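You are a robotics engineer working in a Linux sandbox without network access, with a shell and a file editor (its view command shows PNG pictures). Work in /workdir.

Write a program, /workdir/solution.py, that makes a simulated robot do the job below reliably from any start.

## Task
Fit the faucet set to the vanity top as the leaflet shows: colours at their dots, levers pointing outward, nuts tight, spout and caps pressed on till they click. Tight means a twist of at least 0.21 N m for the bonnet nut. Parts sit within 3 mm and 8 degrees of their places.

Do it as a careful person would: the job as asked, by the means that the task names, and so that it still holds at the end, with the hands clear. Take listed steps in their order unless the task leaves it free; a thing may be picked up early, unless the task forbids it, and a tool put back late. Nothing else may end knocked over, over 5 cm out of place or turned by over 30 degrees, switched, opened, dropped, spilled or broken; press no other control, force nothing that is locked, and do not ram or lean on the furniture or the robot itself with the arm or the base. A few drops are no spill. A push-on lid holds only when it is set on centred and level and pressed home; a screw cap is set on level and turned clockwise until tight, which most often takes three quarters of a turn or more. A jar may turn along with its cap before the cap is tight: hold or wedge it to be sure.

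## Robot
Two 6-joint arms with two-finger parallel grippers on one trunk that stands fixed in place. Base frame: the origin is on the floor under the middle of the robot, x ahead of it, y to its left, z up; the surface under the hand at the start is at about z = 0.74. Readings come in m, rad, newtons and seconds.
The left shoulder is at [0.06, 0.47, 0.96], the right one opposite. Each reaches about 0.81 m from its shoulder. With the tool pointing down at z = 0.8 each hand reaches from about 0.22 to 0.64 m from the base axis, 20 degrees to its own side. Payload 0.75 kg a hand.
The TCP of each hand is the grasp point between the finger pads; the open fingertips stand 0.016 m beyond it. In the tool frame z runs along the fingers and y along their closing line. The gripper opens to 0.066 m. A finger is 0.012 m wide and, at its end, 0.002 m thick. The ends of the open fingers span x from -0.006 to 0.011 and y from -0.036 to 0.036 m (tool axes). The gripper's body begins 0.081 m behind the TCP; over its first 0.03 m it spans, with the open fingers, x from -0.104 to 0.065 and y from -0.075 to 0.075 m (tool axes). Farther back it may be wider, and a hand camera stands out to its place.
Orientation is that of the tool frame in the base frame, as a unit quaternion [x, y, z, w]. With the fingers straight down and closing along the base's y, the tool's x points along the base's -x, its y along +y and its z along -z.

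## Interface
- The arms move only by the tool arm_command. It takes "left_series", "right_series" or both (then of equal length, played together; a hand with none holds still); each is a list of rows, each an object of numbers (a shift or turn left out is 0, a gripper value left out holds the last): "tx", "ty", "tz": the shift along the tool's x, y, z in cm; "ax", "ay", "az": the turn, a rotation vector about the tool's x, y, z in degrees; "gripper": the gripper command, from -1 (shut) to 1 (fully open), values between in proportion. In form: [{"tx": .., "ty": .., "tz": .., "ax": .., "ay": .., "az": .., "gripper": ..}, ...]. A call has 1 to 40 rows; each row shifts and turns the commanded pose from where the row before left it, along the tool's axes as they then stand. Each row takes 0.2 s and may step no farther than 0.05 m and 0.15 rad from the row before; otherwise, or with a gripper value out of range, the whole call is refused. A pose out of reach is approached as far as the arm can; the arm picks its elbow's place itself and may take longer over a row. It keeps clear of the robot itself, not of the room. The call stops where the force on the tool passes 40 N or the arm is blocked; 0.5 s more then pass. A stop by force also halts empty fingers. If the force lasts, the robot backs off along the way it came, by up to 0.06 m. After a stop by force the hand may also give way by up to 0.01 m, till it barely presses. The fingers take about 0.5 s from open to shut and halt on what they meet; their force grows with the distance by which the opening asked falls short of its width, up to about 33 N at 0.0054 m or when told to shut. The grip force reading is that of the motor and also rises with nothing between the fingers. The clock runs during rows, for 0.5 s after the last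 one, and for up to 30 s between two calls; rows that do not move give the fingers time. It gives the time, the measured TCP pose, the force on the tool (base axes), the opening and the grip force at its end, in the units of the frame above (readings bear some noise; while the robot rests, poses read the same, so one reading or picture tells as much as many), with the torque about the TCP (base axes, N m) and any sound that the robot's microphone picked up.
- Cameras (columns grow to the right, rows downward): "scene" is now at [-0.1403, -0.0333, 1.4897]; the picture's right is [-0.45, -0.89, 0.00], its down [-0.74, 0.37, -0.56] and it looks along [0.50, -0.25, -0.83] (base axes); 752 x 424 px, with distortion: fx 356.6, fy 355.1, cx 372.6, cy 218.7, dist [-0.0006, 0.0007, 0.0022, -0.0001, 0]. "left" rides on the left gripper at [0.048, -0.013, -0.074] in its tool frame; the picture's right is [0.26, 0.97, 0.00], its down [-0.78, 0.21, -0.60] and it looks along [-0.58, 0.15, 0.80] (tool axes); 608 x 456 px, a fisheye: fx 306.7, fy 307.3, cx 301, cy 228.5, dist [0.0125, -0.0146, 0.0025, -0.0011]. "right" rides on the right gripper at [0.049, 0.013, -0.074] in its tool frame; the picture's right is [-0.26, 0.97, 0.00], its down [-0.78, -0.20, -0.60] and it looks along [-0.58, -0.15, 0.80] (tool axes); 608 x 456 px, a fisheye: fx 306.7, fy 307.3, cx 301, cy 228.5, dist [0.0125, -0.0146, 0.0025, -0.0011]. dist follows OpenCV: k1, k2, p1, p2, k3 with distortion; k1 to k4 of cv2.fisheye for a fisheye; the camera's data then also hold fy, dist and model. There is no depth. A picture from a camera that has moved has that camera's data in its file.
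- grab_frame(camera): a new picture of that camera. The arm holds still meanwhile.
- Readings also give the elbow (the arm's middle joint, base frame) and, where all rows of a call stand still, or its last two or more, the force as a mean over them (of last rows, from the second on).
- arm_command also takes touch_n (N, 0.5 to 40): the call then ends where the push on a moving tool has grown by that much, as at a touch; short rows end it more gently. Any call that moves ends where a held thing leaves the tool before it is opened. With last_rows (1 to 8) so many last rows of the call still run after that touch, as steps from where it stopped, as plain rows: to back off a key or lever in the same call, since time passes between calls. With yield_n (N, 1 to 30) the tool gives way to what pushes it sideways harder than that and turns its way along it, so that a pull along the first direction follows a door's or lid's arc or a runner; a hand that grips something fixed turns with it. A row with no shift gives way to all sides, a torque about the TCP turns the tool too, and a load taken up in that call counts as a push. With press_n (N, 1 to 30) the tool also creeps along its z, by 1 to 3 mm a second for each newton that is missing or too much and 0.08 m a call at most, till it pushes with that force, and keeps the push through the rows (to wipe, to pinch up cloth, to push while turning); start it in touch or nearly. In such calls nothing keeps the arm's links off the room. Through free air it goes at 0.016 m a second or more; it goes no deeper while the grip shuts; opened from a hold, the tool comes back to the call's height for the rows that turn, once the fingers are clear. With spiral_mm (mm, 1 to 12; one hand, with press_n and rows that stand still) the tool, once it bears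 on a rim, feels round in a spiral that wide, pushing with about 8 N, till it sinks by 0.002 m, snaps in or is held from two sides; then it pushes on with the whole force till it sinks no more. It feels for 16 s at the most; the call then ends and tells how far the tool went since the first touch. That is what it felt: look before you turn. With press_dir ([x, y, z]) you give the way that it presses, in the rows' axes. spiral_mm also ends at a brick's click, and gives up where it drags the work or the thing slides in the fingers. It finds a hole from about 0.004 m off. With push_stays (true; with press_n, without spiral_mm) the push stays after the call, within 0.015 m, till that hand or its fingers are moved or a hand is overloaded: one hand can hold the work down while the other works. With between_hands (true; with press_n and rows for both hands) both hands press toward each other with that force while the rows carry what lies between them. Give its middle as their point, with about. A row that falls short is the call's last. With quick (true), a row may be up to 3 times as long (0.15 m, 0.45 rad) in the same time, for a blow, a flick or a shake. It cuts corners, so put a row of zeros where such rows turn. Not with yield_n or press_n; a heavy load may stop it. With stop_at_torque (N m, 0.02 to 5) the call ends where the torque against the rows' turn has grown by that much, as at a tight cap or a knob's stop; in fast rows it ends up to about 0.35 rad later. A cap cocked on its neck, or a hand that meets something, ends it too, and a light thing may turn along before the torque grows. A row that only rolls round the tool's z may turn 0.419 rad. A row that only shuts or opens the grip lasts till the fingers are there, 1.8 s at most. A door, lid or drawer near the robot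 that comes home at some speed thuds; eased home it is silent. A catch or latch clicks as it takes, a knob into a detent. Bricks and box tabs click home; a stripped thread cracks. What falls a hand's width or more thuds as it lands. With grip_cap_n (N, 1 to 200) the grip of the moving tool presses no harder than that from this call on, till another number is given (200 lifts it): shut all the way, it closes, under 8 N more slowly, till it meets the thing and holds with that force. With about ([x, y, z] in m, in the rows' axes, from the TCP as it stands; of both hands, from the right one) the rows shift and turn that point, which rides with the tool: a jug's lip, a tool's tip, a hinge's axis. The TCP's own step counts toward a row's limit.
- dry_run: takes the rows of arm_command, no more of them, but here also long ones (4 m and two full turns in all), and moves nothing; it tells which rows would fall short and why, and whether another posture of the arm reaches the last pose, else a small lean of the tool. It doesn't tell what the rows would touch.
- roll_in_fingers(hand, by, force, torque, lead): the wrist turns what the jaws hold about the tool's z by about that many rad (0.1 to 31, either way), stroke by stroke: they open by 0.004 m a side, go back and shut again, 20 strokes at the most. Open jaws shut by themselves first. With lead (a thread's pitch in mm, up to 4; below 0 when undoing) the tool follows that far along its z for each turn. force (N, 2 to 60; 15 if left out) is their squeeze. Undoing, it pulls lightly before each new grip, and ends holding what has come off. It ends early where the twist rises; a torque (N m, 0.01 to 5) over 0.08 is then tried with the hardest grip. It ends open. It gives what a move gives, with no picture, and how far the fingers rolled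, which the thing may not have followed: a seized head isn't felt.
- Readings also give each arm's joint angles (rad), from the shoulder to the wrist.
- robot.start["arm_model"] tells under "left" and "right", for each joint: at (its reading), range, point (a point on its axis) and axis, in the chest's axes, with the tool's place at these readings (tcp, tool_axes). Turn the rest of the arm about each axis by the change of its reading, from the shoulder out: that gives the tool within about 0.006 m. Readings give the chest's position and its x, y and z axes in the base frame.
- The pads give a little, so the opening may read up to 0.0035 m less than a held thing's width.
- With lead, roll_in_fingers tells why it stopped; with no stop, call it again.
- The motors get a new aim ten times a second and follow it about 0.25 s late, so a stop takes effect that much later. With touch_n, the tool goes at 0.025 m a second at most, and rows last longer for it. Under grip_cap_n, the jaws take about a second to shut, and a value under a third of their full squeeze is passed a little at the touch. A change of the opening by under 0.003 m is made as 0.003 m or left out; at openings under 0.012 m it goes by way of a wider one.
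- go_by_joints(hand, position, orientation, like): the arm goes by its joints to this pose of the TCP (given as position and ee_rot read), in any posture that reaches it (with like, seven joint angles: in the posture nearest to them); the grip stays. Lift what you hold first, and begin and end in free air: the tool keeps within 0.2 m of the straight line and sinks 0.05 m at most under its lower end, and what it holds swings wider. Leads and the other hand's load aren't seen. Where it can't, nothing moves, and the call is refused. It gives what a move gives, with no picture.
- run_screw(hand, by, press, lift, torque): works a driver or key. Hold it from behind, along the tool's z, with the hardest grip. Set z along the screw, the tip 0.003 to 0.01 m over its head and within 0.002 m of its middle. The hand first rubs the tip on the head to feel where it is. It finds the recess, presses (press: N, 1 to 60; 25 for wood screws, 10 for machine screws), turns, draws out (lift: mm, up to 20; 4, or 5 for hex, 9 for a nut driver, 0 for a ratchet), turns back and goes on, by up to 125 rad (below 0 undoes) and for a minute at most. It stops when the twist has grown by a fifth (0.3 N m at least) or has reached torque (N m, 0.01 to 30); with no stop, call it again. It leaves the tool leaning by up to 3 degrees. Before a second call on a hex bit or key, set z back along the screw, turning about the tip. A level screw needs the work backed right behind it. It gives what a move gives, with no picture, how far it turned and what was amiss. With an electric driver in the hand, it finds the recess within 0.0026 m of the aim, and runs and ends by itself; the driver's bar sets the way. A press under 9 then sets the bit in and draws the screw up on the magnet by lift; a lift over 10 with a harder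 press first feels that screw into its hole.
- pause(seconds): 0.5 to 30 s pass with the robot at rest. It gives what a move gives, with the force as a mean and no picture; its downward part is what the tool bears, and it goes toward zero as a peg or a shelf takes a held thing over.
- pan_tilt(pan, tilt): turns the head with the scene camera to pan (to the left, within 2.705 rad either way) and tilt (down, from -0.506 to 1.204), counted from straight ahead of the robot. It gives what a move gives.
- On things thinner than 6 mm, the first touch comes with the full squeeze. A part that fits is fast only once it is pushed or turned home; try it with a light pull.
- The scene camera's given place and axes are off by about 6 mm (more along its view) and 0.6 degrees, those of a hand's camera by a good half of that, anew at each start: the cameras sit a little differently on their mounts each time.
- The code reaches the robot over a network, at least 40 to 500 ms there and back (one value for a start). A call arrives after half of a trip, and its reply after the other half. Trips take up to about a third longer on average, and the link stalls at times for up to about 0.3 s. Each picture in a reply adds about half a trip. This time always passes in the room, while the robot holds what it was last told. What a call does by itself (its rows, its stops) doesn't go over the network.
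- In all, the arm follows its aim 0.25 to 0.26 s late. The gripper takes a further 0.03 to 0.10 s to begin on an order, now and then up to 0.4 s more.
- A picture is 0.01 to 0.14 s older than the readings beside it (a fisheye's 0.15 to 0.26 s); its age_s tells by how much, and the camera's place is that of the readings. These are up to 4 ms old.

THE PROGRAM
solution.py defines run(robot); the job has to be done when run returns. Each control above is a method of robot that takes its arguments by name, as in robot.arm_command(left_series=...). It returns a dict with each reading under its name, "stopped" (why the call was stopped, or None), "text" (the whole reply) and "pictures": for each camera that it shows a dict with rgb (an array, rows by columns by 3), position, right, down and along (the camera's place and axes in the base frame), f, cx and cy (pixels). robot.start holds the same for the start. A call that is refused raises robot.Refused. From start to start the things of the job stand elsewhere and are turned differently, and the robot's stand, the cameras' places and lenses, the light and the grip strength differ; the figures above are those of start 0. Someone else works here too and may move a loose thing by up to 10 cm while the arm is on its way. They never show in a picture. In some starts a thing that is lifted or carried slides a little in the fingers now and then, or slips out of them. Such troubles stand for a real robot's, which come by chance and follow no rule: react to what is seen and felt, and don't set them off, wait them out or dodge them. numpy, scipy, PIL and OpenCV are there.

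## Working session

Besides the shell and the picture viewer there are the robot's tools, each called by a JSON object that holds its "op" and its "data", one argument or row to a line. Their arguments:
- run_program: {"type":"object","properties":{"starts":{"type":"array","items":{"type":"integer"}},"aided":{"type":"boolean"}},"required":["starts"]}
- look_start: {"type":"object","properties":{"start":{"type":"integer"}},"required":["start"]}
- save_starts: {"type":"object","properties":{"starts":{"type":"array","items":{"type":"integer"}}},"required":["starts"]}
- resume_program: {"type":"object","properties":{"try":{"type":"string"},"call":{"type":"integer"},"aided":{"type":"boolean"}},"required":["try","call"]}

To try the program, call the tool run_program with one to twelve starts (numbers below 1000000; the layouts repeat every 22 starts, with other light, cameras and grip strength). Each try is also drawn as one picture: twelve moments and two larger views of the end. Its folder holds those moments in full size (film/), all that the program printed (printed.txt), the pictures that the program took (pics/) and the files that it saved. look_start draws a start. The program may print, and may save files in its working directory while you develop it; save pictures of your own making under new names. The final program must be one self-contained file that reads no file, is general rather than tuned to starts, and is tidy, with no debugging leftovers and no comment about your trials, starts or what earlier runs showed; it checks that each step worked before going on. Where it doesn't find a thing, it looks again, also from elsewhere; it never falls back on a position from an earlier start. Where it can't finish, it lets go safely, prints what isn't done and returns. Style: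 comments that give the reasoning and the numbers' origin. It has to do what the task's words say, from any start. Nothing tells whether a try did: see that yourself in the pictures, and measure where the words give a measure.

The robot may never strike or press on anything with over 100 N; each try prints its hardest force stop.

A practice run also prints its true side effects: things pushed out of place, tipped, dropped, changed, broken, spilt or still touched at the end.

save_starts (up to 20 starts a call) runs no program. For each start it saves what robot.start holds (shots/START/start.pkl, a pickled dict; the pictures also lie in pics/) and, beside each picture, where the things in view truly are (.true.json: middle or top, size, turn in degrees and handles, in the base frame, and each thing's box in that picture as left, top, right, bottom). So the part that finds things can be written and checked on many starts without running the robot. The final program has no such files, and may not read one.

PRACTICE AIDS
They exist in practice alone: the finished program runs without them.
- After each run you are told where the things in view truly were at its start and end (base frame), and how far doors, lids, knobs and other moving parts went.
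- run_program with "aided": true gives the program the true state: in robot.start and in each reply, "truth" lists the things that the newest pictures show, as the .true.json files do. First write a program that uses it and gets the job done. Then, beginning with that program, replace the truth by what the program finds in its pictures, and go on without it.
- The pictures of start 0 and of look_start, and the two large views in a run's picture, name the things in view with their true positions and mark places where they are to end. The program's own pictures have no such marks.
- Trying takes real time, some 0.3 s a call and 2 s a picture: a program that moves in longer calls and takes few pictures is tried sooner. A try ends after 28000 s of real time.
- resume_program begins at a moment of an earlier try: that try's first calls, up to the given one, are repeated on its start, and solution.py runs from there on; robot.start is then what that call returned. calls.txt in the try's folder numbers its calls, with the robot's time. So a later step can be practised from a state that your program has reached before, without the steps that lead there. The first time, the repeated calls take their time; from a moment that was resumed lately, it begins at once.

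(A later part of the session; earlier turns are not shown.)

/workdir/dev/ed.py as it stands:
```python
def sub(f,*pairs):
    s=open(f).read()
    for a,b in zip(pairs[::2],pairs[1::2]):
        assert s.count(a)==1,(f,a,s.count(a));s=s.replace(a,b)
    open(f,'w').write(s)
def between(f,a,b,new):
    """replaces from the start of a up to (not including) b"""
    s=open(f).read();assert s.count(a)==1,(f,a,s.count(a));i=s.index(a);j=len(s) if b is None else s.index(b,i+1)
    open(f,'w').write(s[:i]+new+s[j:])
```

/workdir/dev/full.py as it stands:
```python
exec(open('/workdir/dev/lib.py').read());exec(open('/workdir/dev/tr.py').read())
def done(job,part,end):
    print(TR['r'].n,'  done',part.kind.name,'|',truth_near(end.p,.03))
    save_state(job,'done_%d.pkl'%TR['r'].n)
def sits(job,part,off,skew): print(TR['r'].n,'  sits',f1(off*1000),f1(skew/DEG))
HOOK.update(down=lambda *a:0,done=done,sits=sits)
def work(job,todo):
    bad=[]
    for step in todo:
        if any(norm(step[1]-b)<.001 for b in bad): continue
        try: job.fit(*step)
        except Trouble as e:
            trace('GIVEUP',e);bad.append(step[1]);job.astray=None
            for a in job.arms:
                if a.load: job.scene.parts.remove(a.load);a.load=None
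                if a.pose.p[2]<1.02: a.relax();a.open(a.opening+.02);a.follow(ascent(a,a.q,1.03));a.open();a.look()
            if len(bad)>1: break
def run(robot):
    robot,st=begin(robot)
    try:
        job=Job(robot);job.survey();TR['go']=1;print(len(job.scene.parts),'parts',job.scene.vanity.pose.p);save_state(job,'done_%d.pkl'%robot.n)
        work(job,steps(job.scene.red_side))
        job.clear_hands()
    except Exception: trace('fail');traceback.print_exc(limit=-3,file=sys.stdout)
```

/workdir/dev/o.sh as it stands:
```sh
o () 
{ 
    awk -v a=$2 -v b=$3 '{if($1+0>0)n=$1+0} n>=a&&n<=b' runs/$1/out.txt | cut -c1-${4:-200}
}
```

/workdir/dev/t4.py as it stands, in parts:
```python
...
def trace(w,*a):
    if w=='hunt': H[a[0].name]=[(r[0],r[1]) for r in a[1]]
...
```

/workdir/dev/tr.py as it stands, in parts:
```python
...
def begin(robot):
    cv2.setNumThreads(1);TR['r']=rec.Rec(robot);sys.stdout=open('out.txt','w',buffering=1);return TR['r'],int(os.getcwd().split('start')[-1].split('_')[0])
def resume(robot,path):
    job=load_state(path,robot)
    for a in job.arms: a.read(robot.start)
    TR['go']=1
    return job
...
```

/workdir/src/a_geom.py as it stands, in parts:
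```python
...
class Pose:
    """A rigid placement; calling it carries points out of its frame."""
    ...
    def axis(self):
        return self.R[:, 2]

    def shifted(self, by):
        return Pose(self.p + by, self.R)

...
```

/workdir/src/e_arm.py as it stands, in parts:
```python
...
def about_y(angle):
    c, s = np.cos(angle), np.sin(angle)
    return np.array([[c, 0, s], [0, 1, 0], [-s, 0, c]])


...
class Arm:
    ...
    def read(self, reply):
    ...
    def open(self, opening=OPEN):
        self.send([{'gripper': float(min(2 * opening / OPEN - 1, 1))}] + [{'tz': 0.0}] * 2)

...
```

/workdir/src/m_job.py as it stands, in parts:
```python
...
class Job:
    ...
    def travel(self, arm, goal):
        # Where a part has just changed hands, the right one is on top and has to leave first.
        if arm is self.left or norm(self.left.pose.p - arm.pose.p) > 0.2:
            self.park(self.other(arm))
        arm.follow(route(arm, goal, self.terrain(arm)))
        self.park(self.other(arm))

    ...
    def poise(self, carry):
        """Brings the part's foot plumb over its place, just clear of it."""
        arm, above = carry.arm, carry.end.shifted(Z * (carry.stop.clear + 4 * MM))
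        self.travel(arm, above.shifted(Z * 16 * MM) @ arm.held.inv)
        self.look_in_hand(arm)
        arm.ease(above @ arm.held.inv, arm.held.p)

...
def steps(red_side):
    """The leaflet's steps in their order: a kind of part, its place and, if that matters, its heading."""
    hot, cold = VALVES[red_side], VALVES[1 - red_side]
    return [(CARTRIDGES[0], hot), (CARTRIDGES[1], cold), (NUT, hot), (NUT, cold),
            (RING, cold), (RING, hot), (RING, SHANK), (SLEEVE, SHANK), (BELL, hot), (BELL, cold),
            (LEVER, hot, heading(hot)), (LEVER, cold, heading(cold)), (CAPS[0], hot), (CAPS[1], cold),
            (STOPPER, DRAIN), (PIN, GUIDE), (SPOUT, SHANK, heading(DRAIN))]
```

{"op": "resume_program", "data": {
  "try": "034_start130",
  "call": 606,
  "aided": true
}}

```text
start 130: the program ran to its end; ended at 1215 s after 66 calls; force stops 0; side effects: none; picture: runs/035_start130/film.png
truly, at the start (base frame, m): red-banded cartridge middle [0.559, -0.027, 0.782], turned -101.0 degrees; handle bell middle [0.443, -0.033, 0.763], turned -112.0 degrees; faucet lever middle [0.459, -0.617, 0.766], turned -72.0 degrees; blue-banded cartridge middle [0.581, 0.091, 0.782], turned -101.0 degrees; handle bell middle [0.357, -0.651, 0.763], turned -98.0 degrees; faucet lever middle [0.535, -0.592, 0.766], turned -72.0 degrees; base ring middle [0.213, -0.03, 0.744], turned -86.0 degrees; base ring middle [0.294, -0.56, 0.744], turned -95.0 degrees; base ring middle [0.353, 0.069, 0.744], turned -84.0 degrees; seal sleeve middle [0.251, 0.041, 0.749], turned -107.0 degrees; lift pin middle [0.57, 0.032, 0.79], turned -101.0 degrees; drain stopper middle [0.282, -0.671, 0.762], turned -92.0 degrees; bonnet nut middle [0.358,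 -0.001, 0.749], turned -70.0 degrees; red index cap middle [0.219, -0.665, 0.747], turned -112.0 degrees; blue index cap middle [0.452, 0.104, 0.747], turned -105.0 degrees; faucet spout middle [0.53, -0.699, 0.829], turned -72.0 degrees
truly, at the end (base frame, m): red-banded cartridge middle [0.428, -0.198, 0.867], turned -106.0 degrees; handle bell middle [0.443, -0.033, 0.763], turned -112.0 degrees; faucet lever middle [0.459, -0.617, 0.766], turned -72.0 degrees; blue-banded cartridge middle [0.428, -0.402, 0.867], turned 164.0 degrees; handle bell middle [0.357, -0.651, 0.763], turned -98.0 degrees; faucet lever middle [0.535, -0.592, 0.766], turned -72.0 degrees; base ring middle [0.429, -0.198, 0.829], turned 112.0 degrees; base ring middle [0.429, -0.402, 0.829], turned 9.0 degrees; base ring middle [0.429, -0.3, 0.829], turned -114.0 degrees; seal sleeve middle [0.428, -0.3, 0.839], turned -128.0 degrees; lift pin middle [0.568, 0.032, 0.79], turned -100.0 degrees; drain stopper middle [0.282, -0.671, 0.762], turned -92.0 degrees; bonnet nut middle [0.428, -0.198, 0.853], turned -100.0 degrees; bonnet nut middle [0.428, -0.402, 0.853], turned -107.0 degrees; blue index cap middle [0.452, 0.104, 0.747], turned -105.0 degrees; faucet spout middle [0.53, -0.699, 0.829], turned -72.0 degrees
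```

```bash
cd /workdir; cut -c1-170 runs/035_start130/out.txt | head -12; . dev/o.sh; o 034_start126 697 753 200;  o 034_start128 687 810 200
```

```text
0 PLAN seal sleeve (174 35 740) cost (inf) t2 
0 PLAN seal sleeve (174 35 740) cost (8.4) t6 left g1.5 tilt -48/0 q (-1.0 1.0 1.3 -0.7 1.5 -0.7) (-0.9 1.1 1.0 -0.8 1.4 -1.0) to (286 -31 740)
3   sight seal sleeve 0.73/1.00 (0.1 -0.2 -0.0)
9   ease (0.2 2.4 -0.3)-1 12   shut 23.5 of 24.2 5.3
15   hand 0.87/0.83 (2.7 0.2 14.3) d (-1.0 0.2 0.8) rot (0.1 -0.2 0.4) w23.5
15   vanity 0.00/0.00 (-0.0 0.0 -0.0)
20   ease (1.1 -1.0 0.4)0  27   lower 5 free 0.2 max 2.5 (1.2 -0.7 -0.6)1 (1.0 -1.0 -1.0)3 (1.2 -2.2 -1.3)5
27 PLAN seal sleeve (288 -33 740) cost (0.2) t7 right g0 tilt 0/0 q (1.1 0.8 1.4 -0.0 1.0 -0.1) (0.4 0.4 1.8 0.0 1.0 -0.0) to (426 -301 830)
31   sight seal sleeve 0.82/1.00 (1.3 -0.6 -0.5)
37   ease (-1.0 0.4 -0.9)1 40   shut 23.5 of 24.2 4.7
43   hand 0.75/0.76 (4.1 -0.1 10.4) d (0.6 -0.1 -0.8) rot (0.0 -0.3 0.0) w23.5
43   vanity 0.48/0.47 (-0.1 -0.2 0.1)
697   vanity 0.79/0.10 (0.0 -0.0 0.1)
697   sight lever 0.59/1.00 (-0.1 -1.0 0.6)
697   sits (0.3 -0.4 -1.3) (0.8 3.6 -0.4)
697   done lever | cartridge (478 -249 867) t0 y-60.0; bell (479 -248 856) t0 y-92.0; lever (478 -219 886) t4 y90.0; ring (478 -248 829) t0 y-176.0; nut (478 -248 853) t0 y-54.0
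697 PLAN lever (641 -647 758) cost (1.4) t53 right g0 tilt 0/-20 q (-0.4 0.9 1.2 0.0 0.7 -1.6) (-0.0 0.1 2.0 -0.0 0.6 -1.6) to (478 -447 879)
700   sight lever 0.64/1.00 (-0.2 0.1 -0.8)
705   ease (-1.4 0.0 -0.7)2 707   shut 11.5 of 12.0 23.8
711   hand 0.70/0.60 (1.7 -0.3 10.7) d (-1.1 -0.3 -1.0) rot (-0.2 0.5 2.1) w11.5
711   vanity 0.74/0.20 (-0.5 -0.4 -0.2)
715   ease (0.5 -0.0 0.4)0  724   lower 9 free 0.4 max 2.5 (-0.4 2.0 12.5)0 (-0.0 2.2 7.3)2 (0.6 2.4 6.0)7
724   wiggle (0.4 2.4 5.7)4 (0.3 2.3 5.4)3 (0.5 2.2 5.2)6 (0.8 2.2 4.6)3 (0.7 2.2 4.6)2 (0.5 2.1 4.4)2 
 732   lower 2 free 2.4 max 2.6 (0.4 2.5 4.6)2 (0.6 2.4 4.3)7
732   wiggle (0.5 2.4 3.9)4 (0.5 2.4 3.5)3 (0.5 2.4 3.2)5 (0.7 2.3 3.1)4 (0.6 2.3 3.0)2 (0.6 2.3 2.9)2 
 739   lower 1 free 2.9 max 2.4 (0.7 2.3 3.1)3
739   wiggle (0.3 2.1 2.9)1 (0.2 2.0 2.7)3 (0.2 2.0 1.8)4 (0.2 2.0 -0.5)2 
 743   lower 2 free 1.6 max 2.0 (0.2 2.0 -0.5)2 (0.5 1.8 -2.1)4
749   vanity 0.64/0.90 (0.1 -0.2 0.0)
749   sight lever 0.55/1.00 (-0.1 0.3 1.5)
749   sits (2.1 -0.1 -0.1) (-0.4 3.0 4.0)
751   vanity 0.83/0.11 (-0.3 0.1 -0.0)
751   sight lever 0.61/1.00 (-0.0 1.5 -0.4)
751   sits (2.3 0.9 -0.9) (-0.0 3.6 4.4)
753   vanity 0.67/0.59 (-0.1 -0.1 -0.1)
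753   sight lever 0.62/1.00 (0.0 -0.1 -0.7)
753   sits (2.4 0.9 -1.3) (0.0 3.6 4.4)
753   FAIL the lever does not sit right
Trying again, as the lever does not sit right.
753 PLAN lever (478 -446 880) cost (0.7) t64 right g0 tilt 0/0 q (0.0 0.3 1.7 0.1 1.1 1.5) (0.0 0.3 1.7 0.0 1.1 1.6) to (478 -447 879)
687   vanity 0.77/0.10 (0.0 -0.0 0.0)
687   sight lever 0.60/1.00 (-0.4 -0.1 -0.1)
687   sits (-0.1 0.5 -2.4) (0.6 4.2 -0.3)
687   done lever | cartridge (477 -249 867) t0 y-120.0; bell (478 -248 856) t0 y-97.0; lever (478 -219 886) t3 y89.0; ring (478 -249 829) t0 y-165.0; nut (478 -248 853) t0 y178.0
687 PLAN lever (611 -690 758) cost (1.4) t50 right g0 tilt 0/-20 q (-0.4 0.8 1.3 -0.0 0.7 -1.6) (0.0 0.1 2.0 -0.0 0.7 -1.6) to (479 -452 879)
690   sight lever 0.64/1.00 (-0.2 0.3 -0.4)
695   ease (0.8 -0.3 0.7)1 697   shut 11.5 of 12.0 22.9
700   hand 0.71/0.58 (3.3 -0.2 11.6) d (-0.6 -0.2 -0.7) rot (-0.1 0.8 2.1) w11.5
700   vanity 0.64/0.31 (-0.2 -0.4 -0.1)
704   ease (-0.5 -0.9 -0.9)-1  712   lower 8 free -1.3 max 1.7 (0.3 0.7 18.3)1 (0.3 1.3 13.5)1 (0.8 1.5 10.1)4
712   wiggle (0.7 1.4 9.9)4 (0.6 1.4 9.8)1 (0.6 1.4 9.6)3 (0.6 1.4 9.5)4 (0.6 1.4 9.4)2 (0.7 1.4 9.3)3 
 719   lower 1 free 4.2 max 1.5 (0.7 1.3 9.1)4
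719   wiggle (0.7 1.3 9.0)3 (0.4 1.1 8.8)-0 (0.3 1.1 8.8)1 (0.4 1.1 8.6)5 (0.4 1.1 8.5)3 (0.4 1.6 8.3)4 
 727   lower 2 free 2.1 max 1.9 (0.5 1.8 8.3)2 (1.2 1.5 6.9)10
727   wiggle (1.0 1.4 6.5)5 (0.9 1.3 6.3)5 (0.9 1.3 6.1)5 (1.1 1.3 6.0)5 (1.1 1.3 5.9)3 (0.9 1.4 6.1)1 
 735   lower 1 free 3.8 max 1.8 (1.0 1.5 6.5)4
735   hand 0.69/0.55 (2.8 0.1 9.2) d (-0.5 0.3 -2.4) rot (0.0 -0.0 1.2) w11.3
735   vanity 0.66/0.31 (-0.2 -0.3 -0.0)
739   ease (0.0 0.0 0.9)0  747   lower 8 free 0.3 max 2.0 (-0.0 1.4 16.0)1 (0.1 1.8 10.8)1 (0.6 1.9 8.7)7
747   wiggle (0.6 1.9 8.4)5 (0.5 1.9 8.1)3 (0.4 1.9 8.1)2 (0.5 1.9 8.0)3 (0.7 1.9 7.7)6 (0.7 2.0 7.6)1 
 755   lower 2 free 2.2 max 2.1 (0.8 2.0 7.5)2 (1.3 1.7 7.0)9
755   wiggle (1.0 1.6 6.7)3 (0.8 1.6 6.7)5 (0.8 1.6 6.7)5 (1.0 1.6 6.6)2 (1.2 1.6 6.5)5 (1.1 1.5 6.2)1 
 762   lower 1 free 4.3 max 2.1 (1.2 1.8 6.5)4
762   wiggle (1.1 1.8 6.5)1 (0.7 1.6 6.1)0 (0.6 1.5 6.0)4 (1.1 1.5 5.7)6 (1.1 1.5 5.7)3 (1.0 1.7 5.7)3 
 770   lower 1 free 4.1 max 2.2 (1.2 1.8 5.8)4
770   hand 0.71/0.54 (2.5 0.1 8.5) d (-0.3 -0.0 -0.7) rot (-0.0 -0.2 -0.0) w11.3
770   vanity 0.70/0.31 (-0.3 -0.3 -0.0)
774   ease (1.3 0.0 -0.3)-0  782   lower 8 free -0.1 max 2.1 (0.1 1.6 15.9)1 (-0.1 1.8 10.3)1 (0.5 2.1 7.7)6
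782   wiggle (0.3 2.0 7.4)4 (0.3 2.0 7.1)3 (0.2 2.0 6.9)3 (0.2 2.0 6.9)4 (0.2 2.0 6.8)3 (0.3 1.8 6.7)5 
 789   lower 1 free 4.2 max 2.0 (0.5 2.0 6.7)4
789   wiggle (0.5 1.7 6.4)1 (0.4 1.8 6.2)4 (0.2 1.8 6.0)4 (0.2 1.8 5.9)3 (0.2 1.8 5.7)3 (0.3 1.7 5.5)3 
 796   lower 1 free 3.3 max 2.0 (0.3 1.9 5.2)3
796   wiggle (-0.3 2.0 5.3)0 (-0.4 1.8 5.1)2 (-0.5 1.7 2.8)1 
 800   lower 3 free 1.3 max 1.8 (-0.5 1.7 2.8)1 (-0.3 1.6 0.2)2 (-0.2 1.6 -1.5)4
806   vanity 0.63/0.81 (-0.1 -0.1 0.2)
806   sight lever 0.30/1.00 (4.9 -0.2 3.0)
808   vanity 0.81/0.12 (-0.3 0.1 0.0)
808   sight lever 0.65/1.00 (0.1 -0.8 -0.2)
808   sits (3.1 -1.1 -2.6) (-0.8 4.2 5.2)
810   vanity 0.67/0.59 (-0.2 -0.1 -0.3)
810   sight lever 0.65/1.00 (-0.5 1.8 0.1)
810   sits (2.8 -0.0 -2.4) (-0.6 4.3 5.3)
810   FAIL the lever does not sit right
Trying again, as the lever does not sit right.
810 PLAN lever (479 -452 879) cost (0.7) t70 right g0 tilt 0/0 q (0.0 0.3 1.7 0.0 1.2 1.5) (0.1 0.3 1.7 -0.0 1.1 1.6) to (479 -452 879)
```

```bash
cd /workdir; cat > /tmp/e.py <<'E'
exec(open('dev/ed.py').read())
sub('src/m_job.py',"""        self.travel(arm, above.shifted(Z * 16 * MM) @ arm.held.inv)
""","""        if carry.stop.clear and carry.grip.axis[0]:   # pushed down by its handle, a lever locks unless that is held high
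            above = above @ Pose(R=about_y(-3.5 * DEG))
        self.travel(arm, above.shifted(Z * 16 * MM) @ arm.held.inv)
""")
E
python3 /tmp/e.py; cat > solution.py <<'E'
exec(open('/workdir/dev/full.py').read())
def run(robot):
    robot,st=begin(robot)
    try:
        f,k={128:('034_start128/done_687',11),115:('033_start115/done_973',10),126:('034_start126/done_697',11)}[st]
        job=resume(robot,f'/workdir/runs/{f}.pkl')
        work(job,steps(job.scene.red_side)[k:k+1])
    except Exception: trace('fail');traceback.print_exc(limit=-3,file=sys.stdout)
E
```

```text
(no output)
```

{"op": "resume_program", "data": {
  "try": "034_start128",
  "call": 687,
  "aided": true
}}

```text
start 128: the program ran to its end; ended at 1296 s after 35 calls; force stops 0; side effects: none; picture: runs/036_start128/film.png
truly, at the start (base frame, m): red-banded cartridge middle [0.532, -0.11, 0.782], turned -76.0 degrees; handle bell middle [0.411, 0.004, 0.763], turned -67.0 degrees; faucet lever middle [0.525, -0.682, 0.766], turned -116.0 degrees; blue-banded cartridge middle [0.503, 0.006, 0.782], turned -76.0 degrees; handle bell middle [0.361, -0.726, 0.763], turned -85.0 degrees; faucet lever middle [0.596, -0.717, 0.766], turned -116.0 degrees; base ring middle [0.313, -0.096, 0.744], turned -105.0 degrees; base ring middle [0.278, -0.61, 0.744], turned -81.0 degrees; base ring middle [0.287, 0.05, 0.744], turned -102.0 degrees; seal sleeve middle [0.262, -0.033, 0.749], turned -75.0 degrees; lift pin middle [0.518, -0.052, 0.79], turned -76.0 degrees; drain stopper middle [0.337, -0.814, 0.762], turned -119.0 degrees; bonnet nut middle [0.423, -0.108, 0.749], turned -110.0 degrees; red index cap middle [0.255, -0.767, 0.747], turned -67.0 degrees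; bonnet nut middle [0.367, -0.62, 0.749], turned -75.0 degrees; blue index cap middle [0.382, 0.068, 0.747], turned -95.0 degrees
truly, at the end (base frame, m): red-banded cartridge middle [0.477, -0.249, 0.867], turned -120.0 degrees; handle bell middle [0.478, -0.248, 0.856], turned -97.0 degrees; faucet lever middle [0.478, -0.219, 0.886], turned 89.0 degrees; blue-banded cartridge middle [0.478, -0.451, 0.867], turned -105.0 degrees; handle bell middle [0.478, -0.451, 0.856], turned -24.0 degrees; faucet lever middle [0.478, -0.482, 0.886], turned -89.0 degrees; base ring middle [0.478, -0.249, 0.829], turned -165.0 degrees; base ring middle [0.479, -0.451, 0.829], turned 9.0 degrees; base ring middle [0.479, -0.35, 0.829], turned -161.0 degrees; seal sleeve middle [0.478, -0.35, 0.839], turned -60.0 degrees; lift pin middle [0.516, -0.054, 0.79], turned -76.0 degrees; drain stopper middle [0.337, -0.814, 0.762], turned -119.0 degrees; bonnet nut middle [0.478, -0.248, 0.853], turned 178.0 degrees; blue index cap middle [0.382, 0.068, 0.747], turned -95.0 degrees; faucet spout middle [0.519, -0.79, 0.829], turned -116.0 degrees; peg board middle [0.544, -0.735, 0.766], turned -116.0 degrees
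```

{"op": "resume_program", "data": {
  "try": "033_start115",
  "call": 973,
  "aided": true
}}

```text
start 115: the program ran to its end; ended at 1810 s after 36 calls; force stops 0; side effects: none; picture: runs/037_start115/film.png
truly, at the start (base frame, m): red-banded cartridge middle [0.525, 0.124, 0.782], turned -81.0 degrees; handle bell middle [0.414, 0.229, 0.763], turned -95.0 degrees; faucet lever middle [0.524, -0.441, 0.766], turned -85.0 degrees; blue-banded cartridge middle [0.506, 0.243, 0.782], turned -81.0 degrees; handle bell middle [0.433, -0.549, 0.763], turned -111.0 degrees; faucet lever middle [0.604, -0.434, 0.766], turned -85.0 degrees; base ring middle [0.333, 0.094, 0.744], turned -87.0 degrees; base ring middle [0.267, -0.453, 0.744], turned -95.0 degrees; base ring middle [0.272, 0.241, 0.744], turned -90.0 degrees; seal sleeve middle [0.24, 0.108, 0.749], turned -125.0 degrees; lift pin middle [0.515, 0.184, 0.79], turned -81.0 degrees; drain stopper middle [0.332, -0.623, 0.762], turned -112.0 degrees; bonnet nut middle [0.399, 0.138, 0.749], turned -59.0 degrees; red index cap middle [0.36, -0.536, 0.747], turned -65.0 degrees; bonnet nut middle [0.357, -0.394, 0.749], turned -118.0 degrees; blue index cap middle [0.313, 0.168, 0.747], turned -110.0 degrees
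truly, at the end (base frame, m): red-banded cartridge middle [0.477, -0.049, 0.867], turned -136.0 degrees; handle bell middle [0.478, -0.048, 0.856], turned -139.0 degrees; faucet lever middle [0.478, -0.019, 0.886], turned 89.0 degrees; blue-banded cartridge middle [0.477, -0.252, 0.867], turned -151.0 degrees; handle bell middle [0.478, -0.252, 0.856], turned -54.0 degrees; faucet lever middle [0.603, -0.434, 0.765], turned -85.0 degrees; base ring middle [0.479, -0.048, 0.829], turned -69.0 degrees; base ring middle [0.479, -0.252, 0.829], turned -65.0 degrees; base ring middle [0.478, -0.15, 0.829], turned -151.0 degrees; seal sleeve middle [0.477, -0.15, 0.839], turned -90.0 degrees; lift pin middle [0.514, 0.184, 0.79], turned -81.0 degrees; drain stopper middle [0.332, -0.623, 0.762], turned -112.0 degrees; bonnet nut middle [0.478, -0.048, 0.853], turned -107.0 degrees; red index cap middle [0.36, -0.536, 0.747], turned -65.0 degrees; blue index cap middle [0.313, 0.168, 0.747], turned -110.0 degrees; faucet spout middle [0.574, -0.537, 0.829], turned -85.0 degrees
```

```bash
cd /workdir; cut -c1-190 runs/036*/out.txt runs/037*/out.txt
```

```text
0 PLAN lever (611 -690 758) cost (1.4) t1 right g0 tilt 0/-20 q (-0.4 0.8 1.3 -0.0 0.7 -1.6) (0.0 0.1 2.0 -0.0 0.7 -1.6) to (479 -452 879)
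3   sight lever 0.63/1.00 (-0.0 0.0 -0.3)
9   ease (0.6 0.2 0.6)1 11   shut 11.5 of 12.0 22.6
14   hand 0.69/0.57 (3.6 -0.2 12.3) d (-1.1 -0.2 -0.8) rot (-0.1 0.9 2.1) w11.5
14   vanity 0.64/0.35 (-0.4 -0.5 -0.1)
18   ease (0.5 0.6 0.8)0  29   lower 12 free 0.5 max 1.2 (-0.6 1.0 0.6)1 (-0.4 1.1 -1.7)1 (-0.3 1.1 -2.5)3
35   vanity 0.63/0.79 (-0.0 -0.1 0.2)
35   sight lever 0.53/1.00 (-0.5 0.3 2.0)
35   sits (-0.2 -0.2 0.3) (-0.5 3.2 0.5)
35   done lever | cartridge (478 -451 867) t0 y-105.0; bell (478 -451 856) t0 y-24.0; lever (478 -482 886) t4 y-89.0; ring (479 -451 829) t0 y9.0
0 PLAN lever (525 -407 757) cost (2.2) t3 right g0 tilt 0/20 q (0.1 0.9 1.2 0.0 1.4 -1.6) (0.9 0.9 0.8 -0.3 1.3 2.6) to (480 -45 879)
3   sight lever 0.71/1.00 (0.0 0.9 0.2)
9   ease (-1.2 -0.0 -0.4)2 11   shut 11.5 of 12.0 20.4
15   hand 0.64/0.57 (3.1 0.1 11.1) d (-0.8 0.1 -0.2) rot (0.0 0.2 -0.6) w11.5
15   vanity 0.74/0.36 (-0.2 -0.3 -0.1)
19   ease (-0.1 -0.0 0.5)-0  30   lower 12 free -0.2 max 1.4 (-0.9 0.3 1.6)2 (-0.8 0.2 -1.2)1 (-0.5 -0.1 -3.1)3
36   vanity 0.75/0.80 (-0.2 0.1 -0.0)
36   sight lever 0.57/1.00 (0.8 -0.9 -1.1)
36   sits (1.7 -0.3 -3.4) (-0.5 4.1 -1.9)
36   done lever | cartridge (477 -49 867) t0 y-136.0; bell (478 -48 856) t0 y-139.0; lever (478 -19 886) t4 y89.0; ring (479 -48 829) t0 y-69.0; nut (478 -48 853) t0 y-107.0
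```

```bash
cd /workdir; cp dev/full.py solution.py
```

```text
(no output)
```

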